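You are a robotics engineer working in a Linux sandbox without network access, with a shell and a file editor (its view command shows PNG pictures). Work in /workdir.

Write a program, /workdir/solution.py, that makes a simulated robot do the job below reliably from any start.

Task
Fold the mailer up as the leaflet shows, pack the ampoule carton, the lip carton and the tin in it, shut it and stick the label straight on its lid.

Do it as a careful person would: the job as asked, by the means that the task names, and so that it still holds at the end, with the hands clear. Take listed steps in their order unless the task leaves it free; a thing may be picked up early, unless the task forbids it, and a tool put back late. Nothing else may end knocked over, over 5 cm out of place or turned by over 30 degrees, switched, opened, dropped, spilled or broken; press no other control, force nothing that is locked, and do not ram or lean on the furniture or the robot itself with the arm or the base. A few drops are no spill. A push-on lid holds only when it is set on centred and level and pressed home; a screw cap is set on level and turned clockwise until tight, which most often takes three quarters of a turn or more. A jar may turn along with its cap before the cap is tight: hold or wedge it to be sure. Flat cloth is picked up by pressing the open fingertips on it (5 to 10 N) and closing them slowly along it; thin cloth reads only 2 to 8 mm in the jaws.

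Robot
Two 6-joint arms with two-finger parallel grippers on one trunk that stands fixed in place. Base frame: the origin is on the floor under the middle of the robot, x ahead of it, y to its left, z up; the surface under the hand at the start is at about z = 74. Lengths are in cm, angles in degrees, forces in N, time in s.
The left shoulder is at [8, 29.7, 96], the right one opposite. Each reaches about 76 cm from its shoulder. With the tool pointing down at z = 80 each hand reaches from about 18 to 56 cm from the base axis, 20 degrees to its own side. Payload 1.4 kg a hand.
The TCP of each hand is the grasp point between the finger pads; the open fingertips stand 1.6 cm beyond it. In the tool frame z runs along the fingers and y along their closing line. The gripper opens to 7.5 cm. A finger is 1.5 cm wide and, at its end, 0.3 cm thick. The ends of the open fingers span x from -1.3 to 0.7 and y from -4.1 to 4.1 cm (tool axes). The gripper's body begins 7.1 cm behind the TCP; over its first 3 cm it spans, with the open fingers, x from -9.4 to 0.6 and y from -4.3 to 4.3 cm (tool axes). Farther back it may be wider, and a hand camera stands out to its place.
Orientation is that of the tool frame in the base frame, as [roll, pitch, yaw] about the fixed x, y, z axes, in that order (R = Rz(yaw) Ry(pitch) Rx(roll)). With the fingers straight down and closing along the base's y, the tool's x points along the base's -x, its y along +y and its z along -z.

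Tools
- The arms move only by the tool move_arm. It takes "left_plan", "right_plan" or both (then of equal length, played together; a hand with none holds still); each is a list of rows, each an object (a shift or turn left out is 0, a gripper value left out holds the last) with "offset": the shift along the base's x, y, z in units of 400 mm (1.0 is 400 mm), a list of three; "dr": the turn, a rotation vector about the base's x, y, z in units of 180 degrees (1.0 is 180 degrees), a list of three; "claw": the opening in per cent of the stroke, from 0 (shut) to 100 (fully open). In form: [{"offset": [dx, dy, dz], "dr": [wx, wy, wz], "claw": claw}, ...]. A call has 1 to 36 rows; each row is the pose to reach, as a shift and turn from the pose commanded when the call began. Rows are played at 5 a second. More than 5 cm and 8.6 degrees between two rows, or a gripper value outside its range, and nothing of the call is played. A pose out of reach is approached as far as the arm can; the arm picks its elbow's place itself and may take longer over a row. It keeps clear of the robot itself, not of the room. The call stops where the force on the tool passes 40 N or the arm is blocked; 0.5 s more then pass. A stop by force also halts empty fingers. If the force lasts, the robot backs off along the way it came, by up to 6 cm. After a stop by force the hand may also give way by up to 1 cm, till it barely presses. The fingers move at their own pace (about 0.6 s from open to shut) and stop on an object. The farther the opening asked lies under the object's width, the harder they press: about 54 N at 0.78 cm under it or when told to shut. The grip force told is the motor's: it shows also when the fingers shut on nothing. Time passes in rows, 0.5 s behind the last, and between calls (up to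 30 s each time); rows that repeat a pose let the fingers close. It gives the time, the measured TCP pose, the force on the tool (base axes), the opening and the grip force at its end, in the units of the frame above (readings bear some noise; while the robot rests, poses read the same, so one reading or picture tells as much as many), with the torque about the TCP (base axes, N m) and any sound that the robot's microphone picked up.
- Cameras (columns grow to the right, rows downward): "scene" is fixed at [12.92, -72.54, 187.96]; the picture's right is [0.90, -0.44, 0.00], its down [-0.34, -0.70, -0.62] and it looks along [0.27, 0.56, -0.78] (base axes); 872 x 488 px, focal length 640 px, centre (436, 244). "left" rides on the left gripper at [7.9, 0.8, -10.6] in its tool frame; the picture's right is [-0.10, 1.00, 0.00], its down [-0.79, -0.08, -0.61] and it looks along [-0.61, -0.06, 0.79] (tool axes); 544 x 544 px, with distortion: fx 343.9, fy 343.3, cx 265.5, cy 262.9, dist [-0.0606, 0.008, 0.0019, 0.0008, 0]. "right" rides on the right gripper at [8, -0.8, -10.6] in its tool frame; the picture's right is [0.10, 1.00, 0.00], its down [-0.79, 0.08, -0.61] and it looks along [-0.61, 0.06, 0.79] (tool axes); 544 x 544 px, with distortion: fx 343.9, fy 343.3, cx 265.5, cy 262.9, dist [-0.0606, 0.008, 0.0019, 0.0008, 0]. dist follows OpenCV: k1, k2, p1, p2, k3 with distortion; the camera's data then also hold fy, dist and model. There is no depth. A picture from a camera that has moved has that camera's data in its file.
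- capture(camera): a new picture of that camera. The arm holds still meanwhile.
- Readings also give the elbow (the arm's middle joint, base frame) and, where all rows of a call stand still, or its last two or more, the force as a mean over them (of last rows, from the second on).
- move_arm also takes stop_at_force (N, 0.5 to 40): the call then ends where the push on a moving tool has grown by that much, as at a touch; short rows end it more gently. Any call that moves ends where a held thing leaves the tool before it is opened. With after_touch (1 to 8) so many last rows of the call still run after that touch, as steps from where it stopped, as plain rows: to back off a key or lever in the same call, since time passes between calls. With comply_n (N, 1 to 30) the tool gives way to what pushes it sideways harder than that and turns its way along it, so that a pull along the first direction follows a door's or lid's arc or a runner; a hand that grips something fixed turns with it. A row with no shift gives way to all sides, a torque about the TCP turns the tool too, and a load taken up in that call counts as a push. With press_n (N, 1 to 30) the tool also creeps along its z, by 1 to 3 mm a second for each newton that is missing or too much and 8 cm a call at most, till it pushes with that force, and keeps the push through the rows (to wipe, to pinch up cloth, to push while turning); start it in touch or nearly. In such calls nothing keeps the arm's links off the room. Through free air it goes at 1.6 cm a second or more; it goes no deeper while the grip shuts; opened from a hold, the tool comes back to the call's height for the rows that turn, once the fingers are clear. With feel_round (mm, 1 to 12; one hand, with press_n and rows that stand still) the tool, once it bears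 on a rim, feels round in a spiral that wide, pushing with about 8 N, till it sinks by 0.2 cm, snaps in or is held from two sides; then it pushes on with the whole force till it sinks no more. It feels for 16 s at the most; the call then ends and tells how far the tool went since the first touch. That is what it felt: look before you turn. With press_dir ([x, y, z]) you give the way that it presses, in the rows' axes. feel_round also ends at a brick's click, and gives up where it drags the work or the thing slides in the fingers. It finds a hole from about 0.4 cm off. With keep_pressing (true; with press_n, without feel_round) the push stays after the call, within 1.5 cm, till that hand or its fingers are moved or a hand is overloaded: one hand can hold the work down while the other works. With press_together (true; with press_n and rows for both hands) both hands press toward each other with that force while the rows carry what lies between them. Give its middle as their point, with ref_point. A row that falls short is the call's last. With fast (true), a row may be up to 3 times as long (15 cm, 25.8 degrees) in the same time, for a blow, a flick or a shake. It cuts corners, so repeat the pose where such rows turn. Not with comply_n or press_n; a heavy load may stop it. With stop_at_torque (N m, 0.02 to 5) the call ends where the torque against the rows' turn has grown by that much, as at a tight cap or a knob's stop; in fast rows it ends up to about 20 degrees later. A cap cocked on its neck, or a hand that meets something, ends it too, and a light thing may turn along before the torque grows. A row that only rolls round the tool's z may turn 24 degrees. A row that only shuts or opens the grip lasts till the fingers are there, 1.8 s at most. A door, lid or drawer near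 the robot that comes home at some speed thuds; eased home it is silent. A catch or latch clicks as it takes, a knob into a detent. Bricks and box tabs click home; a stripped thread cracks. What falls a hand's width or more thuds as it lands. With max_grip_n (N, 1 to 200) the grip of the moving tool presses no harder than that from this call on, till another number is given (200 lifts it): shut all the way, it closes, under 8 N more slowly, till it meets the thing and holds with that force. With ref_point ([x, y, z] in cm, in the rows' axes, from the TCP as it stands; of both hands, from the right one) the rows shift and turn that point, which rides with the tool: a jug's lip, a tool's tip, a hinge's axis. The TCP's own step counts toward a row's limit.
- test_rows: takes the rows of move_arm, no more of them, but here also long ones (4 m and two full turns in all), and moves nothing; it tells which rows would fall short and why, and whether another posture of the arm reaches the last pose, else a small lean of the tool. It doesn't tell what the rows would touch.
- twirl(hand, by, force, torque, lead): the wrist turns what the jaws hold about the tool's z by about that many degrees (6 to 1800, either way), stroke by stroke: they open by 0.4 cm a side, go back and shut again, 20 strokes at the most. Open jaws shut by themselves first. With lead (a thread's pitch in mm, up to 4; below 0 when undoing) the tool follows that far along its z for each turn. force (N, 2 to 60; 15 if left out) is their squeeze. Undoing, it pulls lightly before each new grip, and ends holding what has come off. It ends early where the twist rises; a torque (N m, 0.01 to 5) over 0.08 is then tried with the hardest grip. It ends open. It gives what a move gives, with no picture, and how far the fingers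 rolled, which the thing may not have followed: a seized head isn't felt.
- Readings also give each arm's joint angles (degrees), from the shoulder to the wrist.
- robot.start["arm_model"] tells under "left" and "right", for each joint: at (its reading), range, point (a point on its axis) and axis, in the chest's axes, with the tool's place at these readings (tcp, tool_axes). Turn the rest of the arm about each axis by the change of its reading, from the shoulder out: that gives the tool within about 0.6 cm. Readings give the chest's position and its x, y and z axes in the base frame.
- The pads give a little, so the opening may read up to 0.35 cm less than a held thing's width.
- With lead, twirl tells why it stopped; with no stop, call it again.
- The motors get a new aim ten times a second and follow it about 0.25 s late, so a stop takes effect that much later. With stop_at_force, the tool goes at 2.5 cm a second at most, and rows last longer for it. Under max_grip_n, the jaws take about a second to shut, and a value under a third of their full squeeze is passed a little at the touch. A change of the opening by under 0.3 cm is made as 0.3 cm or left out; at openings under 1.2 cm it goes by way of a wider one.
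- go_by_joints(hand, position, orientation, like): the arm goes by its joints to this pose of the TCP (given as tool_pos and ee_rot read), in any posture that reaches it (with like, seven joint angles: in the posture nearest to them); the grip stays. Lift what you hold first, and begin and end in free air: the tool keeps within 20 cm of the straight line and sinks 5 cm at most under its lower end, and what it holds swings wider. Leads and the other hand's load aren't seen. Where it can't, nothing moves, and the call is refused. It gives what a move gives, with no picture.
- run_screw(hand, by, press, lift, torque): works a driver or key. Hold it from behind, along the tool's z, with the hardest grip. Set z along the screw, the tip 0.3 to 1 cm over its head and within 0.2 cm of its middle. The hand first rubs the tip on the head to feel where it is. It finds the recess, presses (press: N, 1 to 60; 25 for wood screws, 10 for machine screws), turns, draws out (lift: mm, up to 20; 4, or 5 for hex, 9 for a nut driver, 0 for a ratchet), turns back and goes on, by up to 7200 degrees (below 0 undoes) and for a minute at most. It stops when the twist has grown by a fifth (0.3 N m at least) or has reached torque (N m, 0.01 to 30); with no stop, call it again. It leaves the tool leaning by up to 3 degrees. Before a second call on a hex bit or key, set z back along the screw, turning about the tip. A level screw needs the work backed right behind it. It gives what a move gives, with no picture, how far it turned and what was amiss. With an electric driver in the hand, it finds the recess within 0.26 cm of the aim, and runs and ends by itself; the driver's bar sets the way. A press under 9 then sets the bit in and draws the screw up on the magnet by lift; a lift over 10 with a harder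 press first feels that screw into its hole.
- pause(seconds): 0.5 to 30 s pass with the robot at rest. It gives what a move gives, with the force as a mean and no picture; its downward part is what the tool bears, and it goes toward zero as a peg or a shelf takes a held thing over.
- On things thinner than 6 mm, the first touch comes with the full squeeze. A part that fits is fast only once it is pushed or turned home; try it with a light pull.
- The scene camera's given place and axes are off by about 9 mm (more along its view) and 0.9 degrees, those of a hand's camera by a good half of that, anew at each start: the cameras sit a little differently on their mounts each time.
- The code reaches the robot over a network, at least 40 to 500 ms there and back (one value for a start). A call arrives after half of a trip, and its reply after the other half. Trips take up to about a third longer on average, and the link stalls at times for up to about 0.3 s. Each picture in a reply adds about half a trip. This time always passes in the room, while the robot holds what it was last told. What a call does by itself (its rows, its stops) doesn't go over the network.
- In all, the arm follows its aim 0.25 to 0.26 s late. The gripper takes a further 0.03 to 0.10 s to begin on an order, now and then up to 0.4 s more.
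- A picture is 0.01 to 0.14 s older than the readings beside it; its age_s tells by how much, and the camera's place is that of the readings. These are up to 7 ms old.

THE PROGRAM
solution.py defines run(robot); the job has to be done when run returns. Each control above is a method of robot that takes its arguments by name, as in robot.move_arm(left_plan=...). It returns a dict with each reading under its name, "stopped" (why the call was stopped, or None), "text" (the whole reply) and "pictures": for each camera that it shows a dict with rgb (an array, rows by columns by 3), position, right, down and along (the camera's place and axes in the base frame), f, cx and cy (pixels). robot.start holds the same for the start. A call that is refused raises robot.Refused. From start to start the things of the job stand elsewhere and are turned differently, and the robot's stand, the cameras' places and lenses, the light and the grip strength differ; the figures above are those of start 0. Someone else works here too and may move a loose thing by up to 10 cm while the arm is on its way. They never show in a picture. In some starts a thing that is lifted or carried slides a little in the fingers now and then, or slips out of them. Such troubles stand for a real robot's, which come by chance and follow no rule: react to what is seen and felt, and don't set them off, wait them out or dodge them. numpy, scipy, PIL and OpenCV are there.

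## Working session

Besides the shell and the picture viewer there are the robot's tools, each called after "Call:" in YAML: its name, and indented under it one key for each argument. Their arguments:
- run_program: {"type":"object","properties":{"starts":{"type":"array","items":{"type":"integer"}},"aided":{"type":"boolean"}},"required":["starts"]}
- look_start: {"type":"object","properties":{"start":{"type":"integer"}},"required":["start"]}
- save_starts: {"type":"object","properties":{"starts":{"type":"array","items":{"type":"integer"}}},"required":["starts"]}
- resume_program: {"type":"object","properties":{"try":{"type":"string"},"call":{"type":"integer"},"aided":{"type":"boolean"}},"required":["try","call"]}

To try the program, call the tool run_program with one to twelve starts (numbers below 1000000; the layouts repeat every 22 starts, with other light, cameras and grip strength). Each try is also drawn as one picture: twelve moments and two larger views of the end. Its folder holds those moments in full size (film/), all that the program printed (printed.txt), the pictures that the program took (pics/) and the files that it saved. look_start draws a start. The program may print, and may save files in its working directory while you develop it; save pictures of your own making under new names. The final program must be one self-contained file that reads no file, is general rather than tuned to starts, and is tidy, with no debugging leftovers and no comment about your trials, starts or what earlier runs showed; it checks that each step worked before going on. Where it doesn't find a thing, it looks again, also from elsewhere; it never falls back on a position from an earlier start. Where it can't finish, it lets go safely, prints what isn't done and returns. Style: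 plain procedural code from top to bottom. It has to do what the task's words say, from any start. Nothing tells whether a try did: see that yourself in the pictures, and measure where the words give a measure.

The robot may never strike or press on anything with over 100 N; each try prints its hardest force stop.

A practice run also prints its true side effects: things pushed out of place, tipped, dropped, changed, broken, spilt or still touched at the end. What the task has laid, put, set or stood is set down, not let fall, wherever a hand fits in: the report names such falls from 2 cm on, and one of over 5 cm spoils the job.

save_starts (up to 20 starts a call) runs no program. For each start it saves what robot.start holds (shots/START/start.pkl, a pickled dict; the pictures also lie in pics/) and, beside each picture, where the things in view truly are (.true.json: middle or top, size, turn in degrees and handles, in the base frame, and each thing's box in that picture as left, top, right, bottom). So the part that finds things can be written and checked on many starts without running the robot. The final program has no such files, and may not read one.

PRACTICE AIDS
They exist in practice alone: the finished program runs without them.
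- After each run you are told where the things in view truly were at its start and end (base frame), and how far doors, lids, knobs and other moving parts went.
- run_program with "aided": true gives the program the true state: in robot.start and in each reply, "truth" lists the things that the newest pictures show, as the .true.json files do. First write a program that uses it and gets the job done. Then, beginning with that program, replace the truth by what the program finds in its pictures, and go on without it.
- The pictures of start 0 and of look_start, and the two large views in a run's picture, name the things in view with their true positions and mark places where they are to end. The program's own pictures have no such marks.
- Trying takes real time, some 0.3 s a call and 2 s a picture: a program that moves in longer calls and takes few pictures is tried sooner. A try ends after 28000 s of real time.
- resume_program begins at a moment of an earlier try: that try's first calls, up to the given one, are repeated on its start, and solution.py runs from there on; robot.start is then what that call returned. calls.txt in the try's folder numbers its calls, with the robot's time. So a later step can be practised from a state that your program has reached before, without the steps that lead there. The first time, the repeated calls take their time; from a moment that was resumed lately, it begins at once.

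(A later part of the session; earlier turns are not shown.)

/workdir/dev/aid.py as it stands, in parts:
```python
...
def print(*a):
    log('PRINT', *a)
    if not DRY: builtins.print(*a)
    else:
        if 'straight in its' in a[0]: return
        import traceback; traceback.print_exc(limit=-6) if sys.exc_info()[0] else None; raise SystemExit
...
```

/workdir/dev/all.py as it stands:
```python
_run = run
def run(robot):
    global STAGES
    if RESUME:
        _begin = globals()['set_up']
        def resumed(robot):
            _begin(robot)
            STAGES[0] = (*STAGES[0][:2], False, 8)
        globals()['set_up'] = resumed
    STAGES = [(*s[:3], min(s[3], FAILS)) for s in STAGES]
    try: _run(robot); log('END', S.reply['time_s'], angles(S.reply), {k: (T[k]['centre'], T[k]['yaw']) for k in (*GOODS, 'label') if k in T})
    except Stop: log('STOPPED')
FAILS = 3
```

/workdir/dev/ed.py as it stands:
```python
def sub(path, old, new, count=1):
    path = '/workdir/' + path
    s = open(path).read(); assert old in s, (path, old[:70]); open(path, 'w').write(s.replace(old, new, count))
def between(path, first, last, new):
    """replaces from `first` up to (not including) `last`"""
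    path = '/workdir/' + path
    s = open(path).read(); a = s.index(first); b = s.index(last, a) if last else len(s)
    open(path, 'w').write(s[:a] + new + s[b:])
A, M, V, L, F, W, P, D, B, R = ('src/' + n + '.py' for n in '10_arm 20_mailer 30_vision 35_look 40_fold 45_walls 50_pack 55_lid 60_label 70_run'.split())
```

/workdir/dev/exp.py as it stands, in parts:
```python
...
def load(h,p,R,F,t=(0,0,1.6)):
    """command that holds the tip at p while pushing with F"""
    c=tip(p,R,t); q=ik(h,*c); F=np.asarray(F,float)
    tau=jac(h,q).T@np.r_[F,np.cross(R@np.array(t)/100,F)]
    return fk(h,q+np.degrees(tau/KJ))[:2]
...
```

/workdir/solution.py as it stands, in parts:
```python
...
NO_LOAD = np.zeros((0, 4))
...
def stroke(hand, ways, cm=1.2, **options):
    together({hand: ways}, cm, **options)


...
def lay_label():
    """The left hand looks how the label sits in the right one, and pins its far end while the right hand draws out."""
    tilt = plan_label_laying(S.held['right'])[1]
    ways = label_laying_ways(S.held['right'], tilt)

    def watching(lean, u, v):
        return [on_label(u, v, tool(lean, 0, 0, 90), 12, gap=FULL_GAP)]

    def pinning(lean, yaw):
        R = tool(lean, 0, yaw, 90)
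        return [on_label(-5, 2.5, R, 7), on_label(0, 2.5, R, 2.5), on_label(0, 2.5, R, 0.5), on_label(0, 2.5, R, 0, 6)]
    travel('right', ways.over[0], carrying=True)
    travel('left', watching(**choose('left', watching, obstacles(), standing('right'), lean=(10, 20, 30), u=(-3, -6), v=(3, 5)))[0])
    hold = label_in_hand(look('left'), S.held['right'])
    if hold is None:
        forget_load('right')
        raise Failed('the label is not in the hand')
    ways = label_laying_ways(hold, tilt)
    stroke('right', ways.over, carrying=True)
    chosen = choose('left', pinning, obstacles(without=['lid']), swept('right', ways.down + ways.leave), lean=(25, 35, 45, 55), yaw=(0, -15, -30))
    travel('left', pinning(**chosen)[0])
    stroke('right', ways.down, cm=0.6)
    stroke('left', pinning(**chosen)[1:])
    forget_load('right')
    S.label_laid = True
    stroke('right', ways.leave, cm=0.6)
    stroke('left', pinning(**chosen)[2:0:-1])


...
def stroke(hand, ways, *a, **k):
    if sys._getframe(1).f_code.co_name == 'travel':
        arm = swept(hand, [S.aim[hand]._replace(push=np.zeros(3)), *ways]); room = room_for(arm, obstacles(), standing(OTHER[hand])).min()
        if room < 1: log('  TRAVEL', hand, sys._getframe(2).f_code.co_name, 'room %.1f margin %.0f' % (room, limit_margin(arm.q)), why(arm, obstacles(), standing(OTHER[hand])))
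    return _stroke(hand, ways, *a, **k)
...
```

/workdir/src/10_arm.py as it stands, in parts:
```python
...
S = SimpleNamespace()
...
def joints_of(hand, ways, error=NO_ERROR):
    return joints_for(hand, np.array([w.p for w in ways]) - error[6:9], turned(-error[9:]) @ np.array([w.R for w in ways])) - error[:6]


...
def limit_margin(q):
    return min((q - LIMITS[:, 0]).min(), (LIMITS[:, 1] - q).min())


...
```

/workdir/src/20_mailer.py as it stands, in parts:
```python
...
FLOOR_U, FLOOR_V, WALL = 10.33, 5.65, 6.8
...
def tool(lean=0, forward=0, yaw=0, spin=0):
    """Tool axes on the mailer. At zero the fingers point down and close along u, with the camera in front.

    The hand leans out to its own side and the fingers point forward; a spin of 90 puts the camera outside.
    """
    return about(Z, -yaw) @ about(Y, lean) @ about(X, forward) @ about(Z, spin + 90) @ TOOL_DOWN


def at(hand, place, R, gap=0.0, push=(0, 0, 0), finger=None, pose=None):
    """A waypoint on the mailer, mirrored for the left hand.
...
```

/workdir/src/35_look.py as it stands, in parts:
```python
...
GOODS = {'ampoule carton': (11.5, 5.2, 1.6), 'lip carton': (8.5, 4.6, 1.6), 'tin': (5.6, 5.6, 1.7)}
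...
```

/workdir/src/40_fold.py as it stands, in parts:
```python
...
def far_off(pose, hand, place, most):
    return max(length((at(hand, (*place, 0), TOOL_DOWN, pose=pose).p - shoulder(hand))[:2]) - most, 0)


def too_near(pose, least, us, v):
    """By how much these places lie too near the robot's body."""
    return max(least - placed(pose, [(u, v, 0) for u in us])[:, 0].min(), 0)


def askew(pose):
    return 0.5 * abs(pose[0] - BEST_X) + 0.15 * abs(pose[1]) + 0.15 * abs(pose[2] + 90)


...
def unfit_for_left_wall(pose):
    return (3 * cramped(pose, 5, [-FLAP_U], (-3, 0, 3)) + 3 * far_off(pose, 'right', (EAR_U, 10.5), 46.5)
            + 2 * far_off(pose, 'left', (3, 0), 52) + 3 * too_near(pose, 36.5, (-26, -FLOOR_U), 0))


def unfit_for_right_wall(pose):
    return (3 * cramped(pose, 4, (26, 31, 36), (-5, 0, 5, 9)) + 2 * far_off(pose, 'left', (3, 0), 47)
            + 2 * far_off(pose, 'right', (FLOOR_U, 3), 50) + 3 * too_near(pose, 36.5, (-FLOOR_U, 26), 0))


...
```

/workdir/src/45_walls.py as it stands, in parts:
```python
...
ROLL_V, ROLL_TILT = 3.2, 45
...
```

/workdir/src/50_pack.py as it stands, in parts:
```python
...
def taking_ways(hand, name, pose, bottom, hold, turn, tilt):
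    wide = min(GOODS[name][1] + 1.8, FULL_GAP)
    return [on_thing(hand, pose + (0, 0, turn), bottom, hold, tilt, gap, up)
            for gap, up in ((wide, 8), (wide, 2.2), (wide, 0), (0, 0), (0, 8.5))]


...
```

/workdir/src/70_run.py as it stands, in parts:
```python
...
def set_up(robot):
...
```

```bash
cd /workdir && python3 - <<'EOF'
exec(open('dev/ed.py').read())
sub(F, '''def askew(pose):''', '''def wrung(pose, hand, place, R):
    """By how much a hand that works in this posture comes too near its joints' limits."""
    return max(11 - limit_margin(joints_of(hand, [at(hand, place, R, pose=pose)], S.error[hand])), 0)


def askew(pose):''')
sub(F, '''+ 2 * far_off(pose, 'left', (3, 0), 52) + 3 * too_near(pose, 36.5, (-26, -FLOOR_U), 0))''',
 '''+ 2 * far_off(pose, 'left', (3, 0), 52) + 3 * too_near(pose, 36.5, (-26, -FLOOR_U), 0)
            + 0.7 * wrung(pose, 'left', (9, ROLL_V, 7), tool(63, ROLL_TILT)))''')
sub(F, '''+ 2 * far_off(pose, 'right', (FLOOR_U, 3), 50) + 3 * too_near(pose, 36.5, (-FLOOR_U, 26), 0))''',
 '''+ 2 * far_off(pose, 'right', (FLOOR_U, 3), 50) + 3 * too_near(pose, 36.5, (-FLOOR_U, 26), 0)
            + 0.7 * wrung(pose, 'right', (9, ROLL_V, 7), tool(63, ROLL_TILT)))''')
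EOF
time dev/mk dev/all.py -d 0 -v
```

```text
--- start 0
> fold_front_wall [ 41.    0.2 -74. ] 
> lay_straight [ 41.    0.2 -74. ] 
  choose drag l {'lean': 5, 'forward': 5, 'yaw': 0} cost 0.0 margin 38 q3 66 strain 6 room 8.4 (0.0s) 
  choose drag r {'lean': 5, 'forward': 5, 'yaw': 0} cost 0.0 margin 44 q3 104 strain 6 room 4.9 (0.0s) 
  choose fold_front_wall r {'u': 2.1, 'lean': 28, 'forward': 18} cost 0.3 margin 36 q3 124 strain 14 room 4.3 (0.0s) 
  choose hold_down l {'place': (4.8, 4.7), 'lean': 48, 'forward': -10, 'turn': (0, 45)} cost 6.9 margin 20 q3 50 strain 18 room 0.3 (3.9s) cloud 5.6 ball 38 row 4/8 at [-15.  -6.   5.] table 3.2 beam 22.5 arm 1.3
> fold_front_ear_right [ 42.21  -0.04 -93.4 ] 
  choose fold_front_ear r {'lean': 28, 'forward': 6} cost 0.0 margin 33 q3 123 strain 2 room 7.6 (0.0s) 
  choose hold_front_wall l {'u': 3.5, 'lean': 25} cost 0.0 margin 55 q3 107 strain 11 room 1.7 (0.0s) 
> fold_front_ear_left [ 42.21  -0.04 -93.4 ] 
  choose fold_front_ear l {'lean': 28, 'forward': 6} cost 0.0 margin 37 q3 120 strain 2 room 7.6 (0.0s) 
  choose hold_front_wall r {'u': 3.5, 'lean': 25} cost 0.0 margin 58 q3 109 strain 11 room 1.7 (0.0s) 
> fold_back_ear_right [ 42.21  -0.04 -93.4 ] 
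  choose fold_back_ear r {'R': 0, 'leans': (25, 35)} cost 0.9 margin 51 q3 83 strain 4 room 1.3 (0.1s) 
  choose pry_up r {'R': 0} cost 0.0 margin 30 q3 67 strain 11 room 5.3 (0.0s) 
  choose hold_down l {'place': (3, 4), 'lean': 20, 'forward': 0, 'turn': (0, 0)} cost 1.0 margin 26 q3 54 strain 16 room 3.5 (0.1s) 
> fold_back_ear_left [ 42.21  -0.04 -93.4 ] 
  choose fold_back_ear l {'R': 0, 'leans': (45, 45)} cost 0.0 margin 43 q3 71 strain 4 room 3.5 (0.0s) 
  choose pry_up l {'R': 0} cost 0.0 margin 25 q3 55 strain 11 room 5.3 (0.0s) 
  choose hold_down r {'place': (3, 4), 'lean': 20, 'forward': 0, 'turn': (0, 45)} cost 0.8 margin 31 q3 61 strain 16 room 2.9 (0.2s) 
> build_left_wall [ 42.21  -0.04 -93.4 ] 
> slide_box [ 42.21  -0.04 -93.4 ] (array([ 38.5,  -9. , -90. ]),)
  choose hold_front_wall r {'u': 3.5, 'lean': 15} cost 0.0 margin 48 q3 99 strain 9 room 5.0 (0.0s) 
> lift_side_flap_left [ 38.5  -9.  -90. ] 
  choose pry_up l {'R': 0} cost 0.0 margin 41 q3 100 strain 12 room 8.6 (0.0s) 
  choose hold_down r {'place': (3, 0), 'lean': 20, 'forward': 0, 'turn': (0, 0)} cost 0.0 margin 44 q3 100 strain 12 room 1.7 (0.0s) 
  choose hold_down l {'place': (3, -1), 'lean': 20, 'forward': 20, 'turn': (0, 45)} cost 0.7 margin 63 q3 93 strain 8 room 1.3 (0.4s) 
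  choose plan_roll l {'tilt': 28} cost 0.0 margin 9 q3 112 strain 0 room 2.0 (0.0s) 
> build_right_wall [ 38.5  -9.  -90. ] 
> slide_box [ 38.5  -9.  -90. ] (array([ 37.5,  12. , -90. ]),)
  choose hold_side_wall l {'forward': 28, 'lean': 0} cost 0.0 margin 55 q3 99 strain 8 room 2.1 (0.0s) 
> lift_side_flap_right [ 37.5  12.  -90. ] 
  choose pry_up r {'R': 0} cost 0.0 margin 41 q3 98 strain 12 room 3.1 (0.0s) 
  choose hold_down l {'place': (3, 0), 'lean': 10, 'forward': 10, 'turn': (0, 90)} cost 3.8 margin 46 q3 118 strain 16 room 0.7 (3.0s) cloud 0.7 ball 19 row 4/9 at [ 1.  7. 19.] table 8.3 beam 10.1 arm 10.3
  choose plan_roll r {'tilt': 28} cost 0.0 margin 8 q3 106 strain 0 room 2.0 (0.0s) 
  choose hold_side_wall l {'forward': 28, 'lean': 0} cost 0.0 margin 32 q3 134 strain 8 room 2.1 (0.0s) 
> slide_box [ 37.5  12.  -90. ] (array([ 37.5,   6. , -90. ]),)
  choose hold_side_wall l {'forward': 28, 'lean': 0} cost 0.0 margin 32 q3 134 strain 8 room 2.1 (0.0s) 
> take_good_ampoule_carton [ 37.5   6.  -90. ] 
  plan ampoule carton ('left', (25, 0), 180, -7) take 1.5 lay [ 5.78  0.   12.  ]
> lay_good_left_ampoule_carton [ 37.5   6.  -90. ] 
> take_good_lip_carton [ 37.5   6.  -90. ] 
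  plan lip carton ('left', (15, 0), 0, 0) take 0.0 lay [  2.97 -10.    12.  ]
> lay_good_left_lip_carton [ 37.5   6.  -90. ] 
> take_good_tin [ 37.5   6.  -90. ] 
  plan tin ('left', (35, 0), 30, 0) take 0.0 lay [ 0. 90.  0.]
> lay_good_left_tin [ 37.5   6.  -90. ] 
> fold_lid_flaps [ 37.5   6.  -90. ] 
  choose plan_lid_flap r {'lean': 52, 'along': 1} cost 0.0 margin 30 q3 59 strain 2 room 14.9 (0.0s) 
  choose hold_lid l {'lean': 62, 's': 5} cost 0.3 margin 11 q3 86 strain 0 room 1.4 (0.0s) 
  choose plan_lid_flap r {'lean': 52, 'along': 1} cost 0.0 margin 30 q3 59 strain 2 room 14.9 (0.0s) 
  choose plan_lid_flap r {'lean': 64, 'along': 5.2} cost 1.6 margin 24 q3 91 strain 2 room 1.1 (0.1s) 
  choose plan_lid_flap l {'lean': 60, 'along': 5.2} cost 3.8 margin 8 q3 75 strain 2 room 0.6 (0.1s) cloud 0.6 ball 45 row 17/24 at [-9.  3. 20.] table 9.1 beam 20.2
> shut_lid [ 37.5   6.  -90. ] 
  choose shut_lid l {'lean': 35, 'u': 2} cost 0.0 margin 13 q3 66 strain 7 room 2.4 (0.0s) 
> take_label [ 37.5   6.  -90. ] 
  choose take_label r {'forward': 0, 'back': 6} cost 0.0 margin 13 q3 67 strain 0 room 21.7 (0.0s) 
  TRAVEL right take_label room 1.0 margin 2 cloud 1.0 ball 47 row 23/24 at [41.  7.  6.] table 8.0 beam 2.6 arm 48.2
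> lay_label [ 37.5   6.  -90. ] 
  choose lay_label l {'lean': 10, 'u': -3, 'v': 3} cost 0.0 margin 15 q3 69 strain 0 room 2.4 (0.0s) 
  choose lay_label l {'lean': 55, 'yaw': -15} cost 108.1 margin 26 q3 95 strain 5 room -2.7 (0.1s) cloud 0.7 ball 38 row 5/6 at [-10.   6.   7.] table 5.8 beam 20.0 arm -1.7
  TRAVEL left lay_label room 0.9 margin 15 cloud 7.2 ball 39 row 10/11 at [-3.  2.  7.] table 12.8 beam 20.4 arm 1.9
> press_label [ 37.5   6.  -90. ] 
  choose press_label l {'R': 0} cost 1.9 margin 50 q3 92 strain 5 room 1.0 (0.0s) 
PRINT The label is not seen to lie straight in its place.
END 713.4  {'ampoule carton': ([59.5, 38.5, 75.2], -88.0), 'lip carton': ([41.5, 38.5, 75.2], -88.0), 'tin': ([48.8, 38.5, 75.2], -90.0), 'label': ([50.7, -33.2, 81.5], -111.0)}
dry ok 713.4 s 316 calls 74 looks
real	0m25.892s
user	0m25.512s
sys	0m0.174s
```

```bash
cd /workdir && python3 - <<'EOF'
exec(open('dev/ed.py').read())
sub(B, '''    stroke('right', ways.over, carrying=True)
    chosen''', '''    stroke('right', ways.over, carrying=True)
    S.load['right'] = NO_LOAD
    chosen''')
EOF
dev/mk dev/all.py; cp solution.py /tmp/dry.py; time (for k in 1 2 3 4 5 6 7 8 9 10 11 12 13 14 15 16 17 18 19 20 21; do echo $k; done | xargs -P2 -I{} sh -c 'python3 /tmp/dry.py {} > /tmp/dry_{}.txt 2>&1'); for k in $(seq 1 21); do echo "--- $k"; grep -v -E '^(END|PRINT The label is not|> fold_front_ear)' /tmp/dry_$k.txt | cut -c1-230; done
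```

```text
--- 1
> slide_box [ 38.    -7.75 -87.95] (array([ 38.5,  -9. , -90. ]),)
> slide_box [ 38.5  -9.  -90. ] (array([ 39.5,   4.5, -90. ]),)
  plan ampoule carton ('left', (25, 0), 0, 0) take 0.0 lay [ 5.78  0.   12.  ]
  plan lip carton ('left', (15, 0), 0, 0) take 0.0 lay [  3. -10.  12.]
  plan tin ('left', (35, 0), 0, 0) take 0.0 lay [ 0. 90.  0.]
dry ok 687.6 s 306 calls 72 looks
--- 2
> slide_box [ 37.52  -6.83 -90.43] (array([ 37.5,  -9. , -90. ]),)
> slide_box [ 37.5  -9.  -90. ] (array([ 38.5,   4.5, -80. ]),)
> slide_box [ 38.5   4.5 -80. ] (array([ 38.5,   0. , -90. ]),)
  plan ampoule carton ('left', (25, 0), 0, 0) take 0.0 lay [  5.3 -10.   12. ]
  plan lip carton ('left', (15, 0), 0, 0) take 0.0 lay [  2.89 -10.    12.  ]
  plan tin ('left', (35, 0), 0, 0) take 0.0 lay [ 0. 90.  0.]
dry ok 718.2 s 321 calls 78 looks
--- 3
> slide_box [ 37.54  -4.74 -91.32] (array([ 38.5,   7.5, -90. ]),)
> slide_box [ 38.5   7.5 -90. ] (array([ 38.5,   0. , -90. ]),)
  plan ampoule carton ('left', (25, 0), 0, 0) take 0.0 lay [  5.3 -10.   12. ]
  plan lip carton ('left', (15, 0), 0, 0) take 0.0 lay [  2.89 -10.    12.  ]
  plan tin ('left', (35, 0), 180, 0) take 0.0 lay [ 0. 90.  0.]
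  TRAVEL right take_label room 0.7 margin 8 cloud 0.7 ball 39 row 18/19 at [44. -2.  6.] table 2.1 beam 3.2 arm 51.3
dry ok 708.4 s 312 calls 76 looks
--- 4
> slide_box [ 38.56   0.46 -92.89] (array([ 37.5,  13.5, -90. ]),)
> slide_box [ 37.5  13.5 -90. ] (array([ 37.5,   6. , -90. ]),)
  plan ampoule carton ('left', (25, 0), 180, 0) take 0.0 lay [ 5.78  0.   12.  ]
  plan lip carton ('left', (15, 0), 0, 0) take 0.0 lay [  2.97 -10.    12.  ]
  plan tin ('left', (35, 0), 30, 0) take 0.0 lay [ 0. 90.  0.]
  choose plan_lid_flap l {'lean': 60, 'along': 5.2} cost 3.8 margin 8 q3 75 strain 2 room 0.6 (0.1s) cloud 0.6 ball 45 row 17/24 at [-9.  3. 20.] table 9.1 beam 20.2
  TRAVEL right lay_label room 0.5 margin 17 cloud 1.1 ball 55 row 0/31 at [40. 10.  8.] table 14.1 beam 5.9 arm 1.5
  TRAVEL left lay_label room 0.5 margin 4 cloud 12.1 ball 39 row 21/22 at [-4.  1.  7.] table 27.8 beam 15.3 arm 1.5
  choose lay_label l {'lean': 55, 'yaw': -15} cost 24.9 margin 26 q3 95 strain 5 room -0.3 (0.1s) cloud 0.7 ball 38 row 5/6 at [-10.   6.   7.] table 5.8 beam 20.0 arm 0.7
  TRAVEL right park room 0.4 margin 10 cloud 6.0 ball 47 row 0/23 at [ 0. -5.  7.] table 14.5 beam 5.9 arm 1.4
dry ok 692.8 s 307 calls 72 looks
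--- 5
  choose hold_down l {'place': (8.4, 4.7), 'lean': 48, 'forward': -10, 'turn': (0, 45)} cost 17.7 margin 21 q3 43 strain 19 room 0.0 (3.5s) cloud 5.4 ball 38 row 4/8 at [-29.   1.   2.] table 3.2 beam 22.3 arm 1.0
> slide_box [ 42.23  -7.12 -93.37] (array([ 38.5,  -9. , -90. ]),)
> slide_box [ 38.5  -9.  -90. ] (array([ 39.5,   4.5, -90. ]),)
  plan ampoule carton ('left', (25, 0), 0, 7) take 0.6 lay [ 5.78  0.   12.  ]
  TRAVEL left lay_good room 0.4 margin 17 cloud 0.4 ball 55 row 10/24 at [-13.   6.  16.] table 15.7 beam 15.7 arm 20.1
  plan lip carton ('left', (15, 0), 0, 0) take 0.0 lay [  3. -10.  12.]
  plan tin ('left', (35, 0), 0, 0) take 0.0 lay [ 0. 90.  0.]
dry ok 690.2 s 306 calls 72 looks
--- 6
Traceback (most recent call last):
  File "/tmp/dry.py", line 2137, in see_through
    if not take_step():
           ~~~~~~~~~^^
  File "/tmp/dry.py", line 1815, in pack_next
    take_good(name, *seen)
    ~~~~~~~~~^^^^^^^^^^^^^
  File "/tmp/dry.py", line 2294, in g
    return f(*a, **k)
  File "/tmp/dry.py", line 1770, in take_good
    hand, hold, turn, tilt = plan_taking(name, pose, bottom)
                             ~~~~~~~~~~~^^^^^^^^^^^^^^^^^^^^
  File "/tmp/dry.py", line 2254, in plan_taking
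    r = _plan_taking(*a); hand = r[0]; ways = taking_ways(hand, *a, *r[1:])
  File "/tmp/dry.py", line 1762, in plan_taking
    raise Failed(f'the {name} is out of reach')
Failed: the ampoule carton is out of reach
> slide_box [ 37.64 -11.45 -87.64] (array([ 40.5, -12. , -80. ]),)
> slide_box [ 40.5 -12.  -80. ] (array([ 40.5,  -6. , -90. ]),)
PRINT Trying again, as the ampoule carton is out of reach.
--- 7
  choose hold_down l {'place': (4.8, 4.7), 'lean': 48, 'forward': -10, 'turn': (0, 45)} cost 3.6 margin 34 q3 63 strain 20 room 1.1 (4.0s) 
> slide_box [ 42.02  -1.81 -88.43] (array([ 38.5,  -9. , -90. ]),)
> slide_box [ 38.5  -9.  -90. ] (array([ 37.5,  12. , -90. ]),)
  choose hold_down l {'place': (3, 0), 'lean': 10, 'forward': 10, 'turn': (0, 90)} cost 3.8 margin 46 q3 118 strain 16 room 0.7 (3.2s) cloud 0.7 ball 19 row 4/9 at [ 1.  7. 19.] table 8.3 beam 10.1 arm 10.3
> slide_box [ 37.5  12.  -90. ] (array([ 38.5,   3. , -90. ]),)
  plan ampoule carton ('left', (25, 0), 180, -7) take 1.5 lay [ 5.78  0.   12.  ]
  plan lip carton ('left', (15, 0), 0, 0) take 0.0 lay [  2.89 -10.    12.  ]
  plan tin ('left', (35, 0), 30, 0) take 0.0 lay [ 0. 90.  0.]
dry ok 712.8 s 316 calls 74 looks
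--- 8
> slide_box [ 37.79  -0.58 -93.27] (array([  36.5,    3. , -100. ]),)
> slide_box [  36.5    3.  -100. ] (array([  36.5,    0. , -100. ]),)
> slide_box [  36.5    0.  -100. ] (array([ 36.5,  15. , -90. ]),)
  TRAVEL right arrive room -0.1 margin 18 cloud 5.9 ball 47 row 5/14 at [13.  6. 16.] table 12.6 beam -0.1 arm 7.2
  choose hold_down l {'place': (3, 0), 'lean': 20, 'forward': 10, 'turn': (25, 90)} cost 3.2 margin 35 q3 129 strain 18 room 1.1 (3.3s) 
> slide_box [ 36.5  15.  -90. ] (array([ 37.5,   7.5, -90. ]),)
  plan ampoule carton ('left', (25, 0), 0, 0) take 0.0 lay [ 5.78  0.   12.  ]
  plan lip carton ('left', (15, 0), 0, 0) take 0.0 lay [  3.49 -10.    12.  ]
  plan tin ('left', (35, 0), 30, 0) take 0.0 lay [ 0. 90.  0.]
  choose plan_lid_flap l {'lean': 60, 'along': 5.2} cost 6.7 margin 4 q3 72 strain 2 room 0.6 (0.1s) cloud 0.6 ball 45 row 17/24 at [-9.  3. 20.] table 9.1 beam 20.2
  TRAVEL right take_label room 0.8 margin 6 cloud 0.8 ball 39 row 16/17 at [47.  0.  6.] table 3.5 beam 6.1 arm 48.5
dry ok 731.2 s 330 calls 80 looks
--- 9
> slide_box [ 37.68  -2.44 -91.3 ] (array([  37.5,   -3. , -100. ]),)
> slide_box [  37.5   -3.  -100. ] (array([ 38.5,   9. , -90. ]),)
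  TRAVEL right arrive room 0.9 margin 18 cloud 6.5 ball 47 row 6/14 at [13.  6. 16.] table 12.6 beam 0.9 arm 7.7
  choose hold_down l {'place': (3, 0), 'lean': 10, 'forward': 10, 'turn': (0, 90)} cost 3.1 margin 53 q3 112 strain 16 room 0.9 (2.7s) cloud 0.9 ball 19 row 4/9 at [ 2.  7. 19.] table 8.3 beam 11.1 arm 9.9
> slide_box [ 38.5   9.  -90. ] (array([ 38.5,   1.5, -90. ]),)
  plan ampoule carton ('left', (25, 0), 0, 0) take 0.0 lay [  5.47 -10.    12.  ]
  plan lip carton ('left', (15, 0), 0, 0) take 0.0 lay [  2.89 -10.    12.  ]
  plan tin ('left', (35, 0), 30, 0) take 0.0 lay [ 0. 90.  0.]
  TRAVEL right take_label room 0.7 margin 10 cloud 0.7 ball 39 row 23/24 at [42. -2.  6.] table 4.3 beam 2.8 arm 50.3
dry ok 713.6 s 321 calls 78 looks
--- 10
Traceback (most recent call last):
  File "/tmp/dry.py", line 2294, in g
    return f(*a, **k)
  File "/tmp/dry.py", line 1897, in fold_lid_flaps
    stroke('left', fold_lid_flap('left', 'left wing', 0.8), max_grip_n=200)
                   ~~~~~~~~~~~~~^^^^^^^^^^^^^^^^^^^^^^^^^^
  File "/tmp/dry.py", line 1874, in fold_lid_flap
    chosen = plan_lid_flap(hand, name)
  File "/tmp/dry.py", line 1869, in plan_lid_flap
    return choose(hand, lambda **choice: joined(lid_flap_ways(hand, name, **choice)), obstacles(without=[name, 'lid', hand + ' wing']), None, **choices)
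  File "/tmp/dry.py", line 2222, in choose
    t = time.time(); c = _choose(hand, make, cloud, other, **choices); ways = make(**c); arm = swept(hand, ways)
                         ~~~~~~~^^^^^^^^^^^^^^^^^^^^^^^^^^^^^^^^^^^^^
  File "/tmp/dry.py", line 523, in choose
    raise Failed(f'the {hand} hand finds no posture for its work')
Failed: the left hand finds no posture for its work
> slide_box [ 38.61   6.91 -86.56] (array([  36.5,    4.5, -100. ]),)
> slide_box [  36.5    4.5 -100. ] (array([ 36.5,  19.5, -90. ]),)
  TRAVEL right arrive room -0.1 margin 6 cloud 4.0 ball 47 row 4/14 at [15.  6. 15.] table 12.6 beam -0.1 arm 7.0
  choose hold_down l {'place': (3, 0), 'lean': 20, 'forward': 10, 'turn': (25, 90)} cost 4.7 margin 31 q3 132 strain 18 room 0.7 (3.6s) cloud 0.7 ball 19 row 4/9 at [-1.  7. 20.] table 7.3 beam 4.7 arm 11.6
> slide_box [ 36.5  19.5 -90. ] (array([ 37.5,  12. , -90. ]),)
  plan ampoule carton ('left', (25, 0), 0, 0) take 0.0 lay [ 5.78  0.   12.  ]
  plan lip carton ('left', (25, 0), 180, 0) take 0.0 lay [ 4.5 10.  12. ]
  plan tin ('left', (35, 0), 30, 0) take 0.0 lay [ 0. 90.  0.]
  choose hold_lid l {'lean': 55, 's': 5} cost 9.2 margin 2 q3 78 strain 0 room 0.6 (0.0s) cloud 0.6 ball 53 row 6/7 at [-9.  7. 19.] table 10.2 beam 22.4 arm 8.8
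PRINT Trying again, as the left hand finds no posture for its work.
--- 11
> slide_box [ 39.13  -4.48 -86.98] (array([  40.5,    1.5, -110. ]),)
> slide_box [  40.5    1.5 -110. ] (array([  40.5,   -6. , -100. ]),)
> slide_box [  40.5   -6.  -100. ] (array([ 37.5,  12. , -90. ]),)
  choose hold_down l {'place': (3, 0), 'lean': 10, 'forward': 10, 'turn': (0, 90)} cost 3.8 margin 46 q3 118 strain 16 room 0.7 (2.9s) cloud 0.7 ball 19 row 4/9 at [ 1.  7. 19.] table 8.3 beam 10.1 arm 10.3
> slide_box [ 37.5  12.  -90. ] (array([ 37.5,   4.5, -90. ]),)
  plan ampoule carton ('left', (25, 0), 180, 0) take 0.0 lay [ 5.78  0.   12.  ]
  plan lip carton ('left', (15, 0), 180, 0) take 0.0 lay [  2.89 -10.    12.  ]
  plan tin ('left', (35, 0), 150, 0) take 0.0 lay [ 0. 90.  0.]
  choose lay_label l {'lean': 55, 'yaw': -15} cost 3.8 margin 30 q3 95 strain 6 room 0.5 (0.1s) cloud 0.7 ball 38 row 5/6 at [-10.   6.   7.] table 5.8 beam 20.0 arm 1.5
dry ok 761.0 s 336 calls 84 looks
--- 12
Traceback (most recent call last):
  File "/tmp/dry.py", line 1944, in shut_next
    shut_lid([] if flaps_folded else fold_lid_flaps())
                                     ~~~~~~~~~~~~~~^^
  File "/tmp/dry.py", line 2294, in g
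    return f(*a, **k)
  File "/tmp/dry.py", line 1886, in fold_lid_flaps
    hold_lid('left', joined(lid_flap_ways('right', 'tuck flap', **plan_lid_flap('right', 'tuck flap'))))
    ~~~~~~~~^^^^^^^^^^^^^^^^^^^^^^^^^^^^^^^^^^^^^^^^^^^^^^^^^^^^^^^^^^^^^^^^^^^^^^^^^^^^^^^^^^^^^^^^^^^^
  File "/tmp/dry.py", line 1850, in hold_lid
    chosen = choose(hand, make, obstacles(without=['lid', hand + ' wing']), swept(OTHER[hand], avoid), lean=(62, 55, 68), s=(6, 5))
  File "/tmp/dry.py", line 2222, in choose
    t = time.time(); c = _choose(hand, make, cloud, other, **choices); ways = make(**c); arm = swept(hand, ways)
                         ~~~~~~~^^^^^^^^^^^^^^^^^^^^^^^^^^^^^^^^^^^^^
  File "/tmp/dry.py", line 523, in choose
    raise Failed(f'the {hand} hand finds no posture for its work')
Failed: the left hand finds no posture for its work
> slide_box [ 40.57  -3.43 -87.06] (array([  41.5,   -1.5, -100. ]),)
> slide_box [  41.5   -1.5 -100. ] (array([ 39.5,  -6. , -90. ]),)
> slide_box [ 39.5  -6.  -90. ] (array([  41.5,    1.5, -100. ]),)
  plan ampoule carton ('left', (25, 0), 180, -7) take 0.0 lay [ 5.78  0.   12.  ]
  plan lip carton ('left', (25, 0), 180, 0) take 0.0 lay [ 4.5 10.  12. ]
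  plan tin ('left', (35, 0), 30, 0) take 0.0 lay [ 0. 90.  0.]
PRINT Trying again, as the left hand finds no posture for its work.
--- 13
> slide_box [ 38.03  -6.8  -93.39] (array([ 39.5,   3. , -90. ]),)
  plan ampoule carton ('left', (25, 0), 0, 0) take 0.0 lay [ 5.78  0.   12.  ]
  plan lip carton ('left', (15, 0), 0, 0) take 0.0 lay [  2.89 -10.    12.  ]
  plan tin ('left', (35, 0), 0, 0) take 0.0 lay [ 0. 90.  0.]
dry ok 668.4 s 297 calls 70 looks
--- 14
  choose hold_down l {'place': (8.4, 4.7), 'lean': 48, 'forward': -10, 'turn': (0, 45)} cost 4.2 margin 38 q3 63 strain 21 room 1.3 (3.6s) 
> slide_box [ 38.02 -11.54 -93.19] (array([ 38.5, -13.5, -90. ]),)
> slide_box [ 38.5 -13.5 -90. ] (array([ 40.5,   0. , -90. ]),)
  plan ampoule carton ('left', (25, 0), 0, 0) take 0.0 lay [  5.51 -10.    12.  ]
  plan lip carton ('left', (15, 0), 0, 0) take 0.0 lay [  2.89 -10.    12.  ]
  plan tin ('left', (35, 0), 0, 0) take 0.0 lay [ 0. 90.  0.]
dry ok 696.4 s 312 calls 76 looks
--- 15
> slide_box [ 38.29  -3.04 -93.37] (array([ 37.5,  -3. , -90. ]),)
> slide_box [ 37.5  -3.  -90. ] (array([  36.5,   -3. , -100. ]),)
> slide_box [  36.5   -3.  -100. ] (array([ 37.5,   9. , -90. ]),)
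  TRAVEL right arrive room -0.1 margin 18 cloud 6.3 ball 47 row 6/14 at [13.  6. 16.] table 12.6 beam -0.1 arm 7.6
> slide_box [ 37.5   9.  -90. ] (array([ 38.5,   1.5, -90. ]),)
  plan ampoule carton ('left', (25, 0), 0, 0) take 0.0 lay [  5.47 -10.    12.  ]
  plan lip carton ('left', (15, 0), 0, 0) take 0.0 lay [  2.89 -10.    12.  ]
  plan tin ('left', (35, 0), 30, 0) take 0.0 lay [ 0. 90.  0.]
  TRAVEL right take_label room 0.8 margin 9 cloud 0.8 ball 39 row 17/18 at [45. -2.  6.] table 3.7 beam 4.0 arm 50.7
dry ok 737.0 s 336 calls 84 looks
--- 16
> slide_box [ 37.56  -1.22 -91.45] (array([  38.5,   -3. , -100. ]),)
> slide_box [  38.5   -3.  -100. ] (array([ 37.5,  12. , -90. ]),)
  choose hold_down l {'place': (3, 0), 'lean': 10, 'forward': 10, 'turn': (0, 90)} cost 3.8 margin 46 q3 118 strain 16 room 0.7 (2.8s) cloud 0.7 ball 19 row 4/9 at [ 1.  7. 19.] table 8.3 beam 10.1 arm 10.3
> slide_box [ 37.5  12.  -90. ] (array([ 37.5,   4.5, -90. ]),)
  plan ampoule carton ('left', (25, 0), 0, 0) take 0.0 lay [ 5.78  0.   12.  ]
  plan lip carton ('left', (15, 0), 0, 0) take 1.1 lay [  2.89 -10.    12.  ]
  plan tin ('left', (35, 0), 0, 0) take 0.0 lay [ 0. 90.  0.]
  choose lay_label l {'lean': 55, 'yaw': -15} cost 3.8 margin 30 q3 95 strain 6 room 0.5 (0.1s) cloud 0.7 ball 38 row 5/6 at [-10.   6.   7.] table 5.8 beam 20.0 arm 1.5
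dry ok 726.8 s 318 calls 74 looks
--- 17
> slide_box [ 38.38  -6.56 -93.11] (array([ 38.5,  -9. , -90. ]),)
> slide_box [ 38.5  -9.  -90. ] (array([ 39.5,   4.5, -90. ]),)
  plan ampoule carton ('left', (25, 0), 0, 0) take 0.3 lay [ 5.78  0.   12.  ]
  plan lip carton ('left', (15, 0), 0, 0) take 0.0 lay [  3. -10.  12.]
  plan tin ('left', (35, 0), 0, 0) take 0.0 lay [ 0. 90.  0.]
dry ok 687.6 s 306 calls 72 looks
--- 18
> slide_box [ 38.52  -1.67 -92.57] (array([ 37.5,  12. , -90. ]),)
  choose hold_down l {'place': (3, 0), 'lean': 10, 'forward': 10, 'turn': (0, 90)} cost 3.8 margin 46 q3 118 strain 16 room 0.7 (2.8s) cloud 0.7 ball 19 row 4/9 at [ 1.  7. 19.] table 8.3 beam 10.1 arm 10.3
> slide_box [ 37.5  12.  -90. ] (array([ 37.5,   3. , -90. ]),)
  plan ampoule carton ('left', (25, 0), 0, 0) take 0.0 lay [  5.77 -10.    12.  ]
  plan lip carton ('left', (15, 0), 0, 0) take 0.8 lay [  2.89 -10.    12.  ]
  plan tin ('left', (35, 0), 0, 0) take 0.0 lay [ 0. 90.  0.]
  choose lay_label l {'lean': 55, 'yaw': -15} cost 3.8 margin 33 q3 95 strain 6 room 0.6 (0.1s) cloud 0.7 ball 38 row 5/6 at [-10.   6.   7.] table 5.8 beam 20.0 arm 1.6
dry ok 706.6 s 306 calls 72 looks
--- 19
> slide_box [ 38.47  -2.82 -88.01] (array([  38.5,   -1.5, -100. ]),)
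> slide_box [  38.5   -1.5 -100. ] (array([ 37.5,  12. , -90. ]),)
  choose hold_down l {'place': (3, 0), 'lean': 10, 'forward': 10, 'turn': (0, 90)} cost 3.8 margin 46 q3 118 strain 16 room 0.7 (3.0s) cloud 0.7 ball 19 row 4/9 at [ 1.  7. 19.] table 8.3 beam 10.1 arm 10.3
> slide_box [ 37.5  12.  -90. ] (array([ 38.5,   1.5, -90. ]),)
  plan ampoule carton ('left', (25, 0), 0, 0) take 0.0 lay [  5.47 -10.    12.  ]
  plan lip carton ('left', (15, 0), 0, 0) take 0.0 lay [  2.89 -10.    12.  ]
  plan tin ('left', (35, 0), 0, 0) take 0.0 lay [ 0. 90.  0.]
dry ok 706.4 s 315 calls 74 looks
--- 20
> slide_box [ 38.49   4.99 -93.42] (array([  38.5,    0. , -100. ]),)
> slide_box [  38.5    0.  -100. ] (array([ 36.5,  18. , -90. ]),)
  choose hold_down l {'place': (3, 0), 'lean': 20, 'forward': 10, 'turn': (25, 90)} cost 4.3 margin 32 q3 131 strain 18 room 0.8 (3.4s) cloud 0.8 ball 19 row 4/9 at [-1.  7. 20.] table 7.3 beam 4.8 arm 11.7
> slide_box [ 36.5  18.  -90. ] (array([ 37.5,   7.5, -90. ]),)
  plan ampoule carton ('left', (35, 0), 180, 0) take 0.0 lay [ 5.65  0.   12.  ]
  plan lip carton ('left', (15, 0), 180, 0) take 0.0 lay [  3.49 -10.    12.  ]
  plan tin ('left', (35, 0), 30, 0) take 0.0 lay [ 0. 90.  0.]
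  choose plan_lid_flap l {'lean': 60, 'along': 5.2} cost 6.7 margin 4 q3 72 strain 2 room 0.6 (0.1s) cloud 0.6 ball 45 row 17/24 at [-9.  3. 20.] table 9.1 beam 20.2
  TRAVEL right take_label room 0.9 margin 8 cloud 0.9 ball 47 row 25/27 at [40.  3.  8.] table 8.0 beam 3.3 arm 44.5
dry ok 751.6 s 328 calls 82 looks
--- 21
Traceback (most recent call last):
  File "/tmp/dry.py", line 2137, in see_through
    if not take_step():
           ~~~~~~~~~^^
  File "/tmp/dry.py", line 1815, in pack_next
    take_good(name, *seen)
    ~~~~~~~~~^^^^^^^^^^^^^
  File "/tmp/dry.py", line 2294, in g
    return f(*a, **k)
  File "/tmp/dry.py", line 1770, in take_good
    hand, hold, turn, tilt = plan_taking(name, pose, bottom)
                             ~~~~~~~~~~~^^^^^^^^^^^^^^^^^^^^
  File "/tmp/dry.py", line 2254, in plan_taking
    r = _plan_taking(*a); hand = r[0]; ways = taking_ways(hand, *a, *r[1:])
  File "/tmp/dry.py", line 1762, in plan_taking
    raise Failed(f'the {name} is out of reach')
Failed: the ampoule carton is out of reach
> slide_box [ 40.01   0.87 -89.21] (array([ 40.5,  -9. , -90. ]),)
> slide_box [ 40.5  -9.  -90. ] (array([ 40.5,   0. , -90. ]),)
PRINT Trying again, as the ampoule carton is out of reach.
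real	3m56.128s
user	7m41.512s
sys	0m1.519s
```

```bash
cd /workdir && cat > dev/reach.py <<'EOF'
exec(open('/workdir/dev/vis.py').read())
class Rb: start = pickle.load(open('/workdir/shots/0/start.pkl','rb'))
set_up(Rb)
for k in range(22):
    th={t['name']:t for c in ('scene','left','right') for t in json.load(open(f'/workdir/shots/{k}/pics/000_{c}.true.json'))['things']}
    line=f'{k:2d} '
    for n in (*GOODS,'goods tray','label'):
        if n in th: t=th[n]; line+=' %s %.0f %.0f %.0f'%(n[:3],t['centre'][0],t['centre'][1],t['yaw'])
    n='ampoule carton'
    if n in th:
        pose=np.array([*th[n]['centre'][:2],th[n]['yaw']])
        line+=' |'
        for tilt in (0,7,14,21,28):
            best=max((limit_margin(q:=joints_of('left',taking_ways('left',n,pose,0.4,(lean,a),turn,s*tilt))),q[:,2].min(),lean,a) for turn in (0,180) for s in (1,-1) for lean in (0,15,25,35) for a in (0,2))
            line+=' t%d: m%.0f q3 %.0f'%(tilt,*best[:2])
    print(line)
EOF
python3 dev/reach.py; python3 -c "
import json
for t in json.load(open('/workdir/shots/6/pics/000_scene.true.json'))['things']:
    if 'mailer ' not in t['name']: print(t)"
```

```text
 0  amp 60 38 -88 lip 42 38 -88 tin 49 38 -90 goo 52 38 -90 lab 51 -33 -111 | t0: m-21 q3 1 t7: m21 q3 45 t14: m35 q3 66 t21: m40 q3 77 t28: m40 q3 88
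 1  amp 54 28 -88 lip 36 28 -88 tin 44 28 -90 goo 47 28 -90 lab 47 -43 -90 | t0: m18 q3 56 t7: m32 q3 73 t14: m38 q3 86 t21: m38 q3 99 t28: m38 q3 108
 2  amp 50 28 -88 lip 32 28 -88 tin 39 28 -90 lab 42 -43 -69 | t0: m28 q3 79 t7: m38 q3 90 t14: m38 q3 102 t21: m39 q3 113 t28: m39 q3 122
 3  amp 32 31 92 lip 50 31 92 tin 42 31 90 goo 39 31 90 lab 42 -40 -84 | t0: m38 q3 130 t7: m35 q3 121 t14: m26 q3 112 t21: m17 q3 102 t28: m11 q3 159
 4  amp 55 39 -90 lip 37 39 -90 tin 44 39 -92 goo 47 39 -92 lab 47 -34 -70 | t0: m20 q3 56 t7: m35 q3 73 t14: m42 q3 80 t21: m44 q3 93 t28: m44 q3 102
 5  amp 59 29 -88 lip 41 29 -88 tin 48 29 -90 goo 52 29 -90 lab 51 -43 -88 | t0: m-17 q3 5 t7: m22 q3 50 t14: m37 q3 67 t21: m37 q3 82 t28: m37 q3 93
 6  amp 66 19 -81 lip 48 16 -81 tin 56 17 -83 lab 57 -50 -88 | t0: m-53 q3 -31 t7: m-24 q3 -2 t14: m20 q3 42 t21: m39 q3 61 t28: m45 q3 69
 7  amp 60 38 -88 lip 42 38 -88 tin 49 38 -90 goo 52 38 -90 lab 51 -35 -87 | t0: m-21 q3 1 t7: m21 q3 45 t14: m35 q3 66 t21: m40 q3 77 t28: m40 q3 88
 8  amp 50 39 -83 lip 32 37 -83 tin 39 38 -85 goo 42 38 -85 lab 41 -33 -70 | t0: m26 q3 74 t7: m37 q3 86 t14: m39 q3 98 t21: m39 q3 109 t28: m39 q3 118
 9  amp 49 32 -93 lip 31 34 -93 tin 38 33 -95 lab 42 -36 -92 | t0: m29 q3 81 t7: m40 q3 91 t14: m41 q3 103 t21: m41 q3 114 t28: m41 q3 122
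10  amp 50 44 -85 lip 32 43 -85 tin 39 43 -87 goo 42 43 -87 lab 42 -28 -81 | t0: m30 q3 76 t7: m40 q3 86 t14: m47 q3 92 t21: m47 q3 104 t28: m47 q3 112
11  amp 37 32 149 lip 47 47 149 tin 43 41 147 goo 41 38 147 lab 47 -34 -83 | t0: m46 q3 122 t7: m47 q3 119 t14: m48 q3 118 t21: m49 q3 119 t28: m49 q3 121
12  amp 58 39 -93 lip 40 41 -93 tin 48 40 -95 lab 56 -29 -79 | t0: m11 q3 33 t7: m32 q3 61 t14: m42 q3 72 t21: m47 q3 78 t28: m47 q3 89
13  amp 54 29 -88 lip 36 29 -88 tin 43 29 -90 lab 46 -43 -93 | t0: m19 q3 58 t7: m33 q3 75 t14: m37 q3 88 t21: m37 q3 100 t28: m37 q3 109
14  amp 50 24 -88 lip 32 24 -88 tin 39 24 -90 goo 42 24 -90 lab 42 -47 -100 | t0: m31 q3 80 t7: m39 q3 92 t14: m45 q3 99 t21: m46 q3 110 t28: m46 q3 118
15  amp 50 34 -88 lip 32 34 -88 tin 39 34 -90 goo 42 34 -90 lab 41 -38 -79 | t0: m28 q3 79 t7: m37 q3 90 t14: m37 q3 102 t21: m37 q3 113 t28: m37 q3 122
16  amp 38 34 90 lip 56 33 90 tin 48 34 88 goo 45 34 88 lab 46 -34 -93 | t0: m40 q3 113 t7: m44 q3 122 t14: m40 q3 131 t21: m32 q3 140 t28: m25 q3 148
17  amp 56 29 -85 lip 38 28 -85 tin 45 29 -87 lab 47 -44 -115 | t0: m16 q3 51 t7: m32 q3 70 t14: m40 q3 82 t21: m40 q3 95 t28: m40 q3 104
18  amp 36 39 100 lip 54 41 100 tin 47 40 98 goo 44 40 98 lab 47 -36 -71 | t0: m41 q3 114 t7: m43 q3 123 t14: m39 q3 132 t21: m31 q3 140 t28: m24 q3 149
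19  amp 54 42 -68 lip 36 36 -68 tin 43 38 -70 lab 46 -36 -87 | t0: m19 q3 55 t7: m33 q3 73 t14: m42 q3 83 t21: m42 q3 96 t28: m42 q3 105
20  amp 54 44 -88 lip 36 44 -88 tin 44 44 -90 goo 47 44 -90 lab 46 -29 -95 | t0: m22 q3 55 t7: m36 q3 71 t14: m42 q3 83 t21: m48 q3 88 t28: m48 q3 98
21  amp 64 38 -88 lip 46 38 -88 tin 54 38 -90 lab 57 -32 -93 | t0: m-62 q3 -40 t7: m-32 q3 -10 t14: m12 q3 34 t21: m34 q3 59 t28: m39 q3 68
{'name': 'mailer', 'centre': [49.0, -19.3, 74.1], 'size': [20.6, 11.3, 0.3], 'yaw': -46.0, 'tilt': 0, 'foot_top_z': [74.0, 74.3], 'box': [377, 274, 491, 347]}
{'name': 'ampoule carton', 'centre': [66.1, 18.6, 75.2], 'size': [5.2, 11.5, 1.6], 'yaw': -81.0, 'tilt': 0, 'foot_top_z': [74.4, 76.0], 'box': [398, 147, 447, 181]}
{'name': 'lip carton', 'centre': [48.3, 16.4, 75.2], 'size': [8.5, 4.6, 1.6], 'yaw': -81.0, 'tilt': 0, 'foot_top_z': [74.4, 76.0], 'box': [342, 178, 378, 212]}
{'name': 'tin', 'centre': [55.5, 17.3, 75.2], 'size': [5.6, 5.6, 1.7], 'yaw': -83.0, 'tilt': 0, 'foot_top_z': [74.4, 76.1], 'box': [374, 171, 398, 192]}
{'name': 'label', 'centre': [56.7, -49.5, 81.5], 'size': [6.0, 8.0, 0.0], 'yaw': -88.0, 'tilt': 0, 'foot_top_z': [81.4, 81.6], 'box': [532, 379, 594, 434]}
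```

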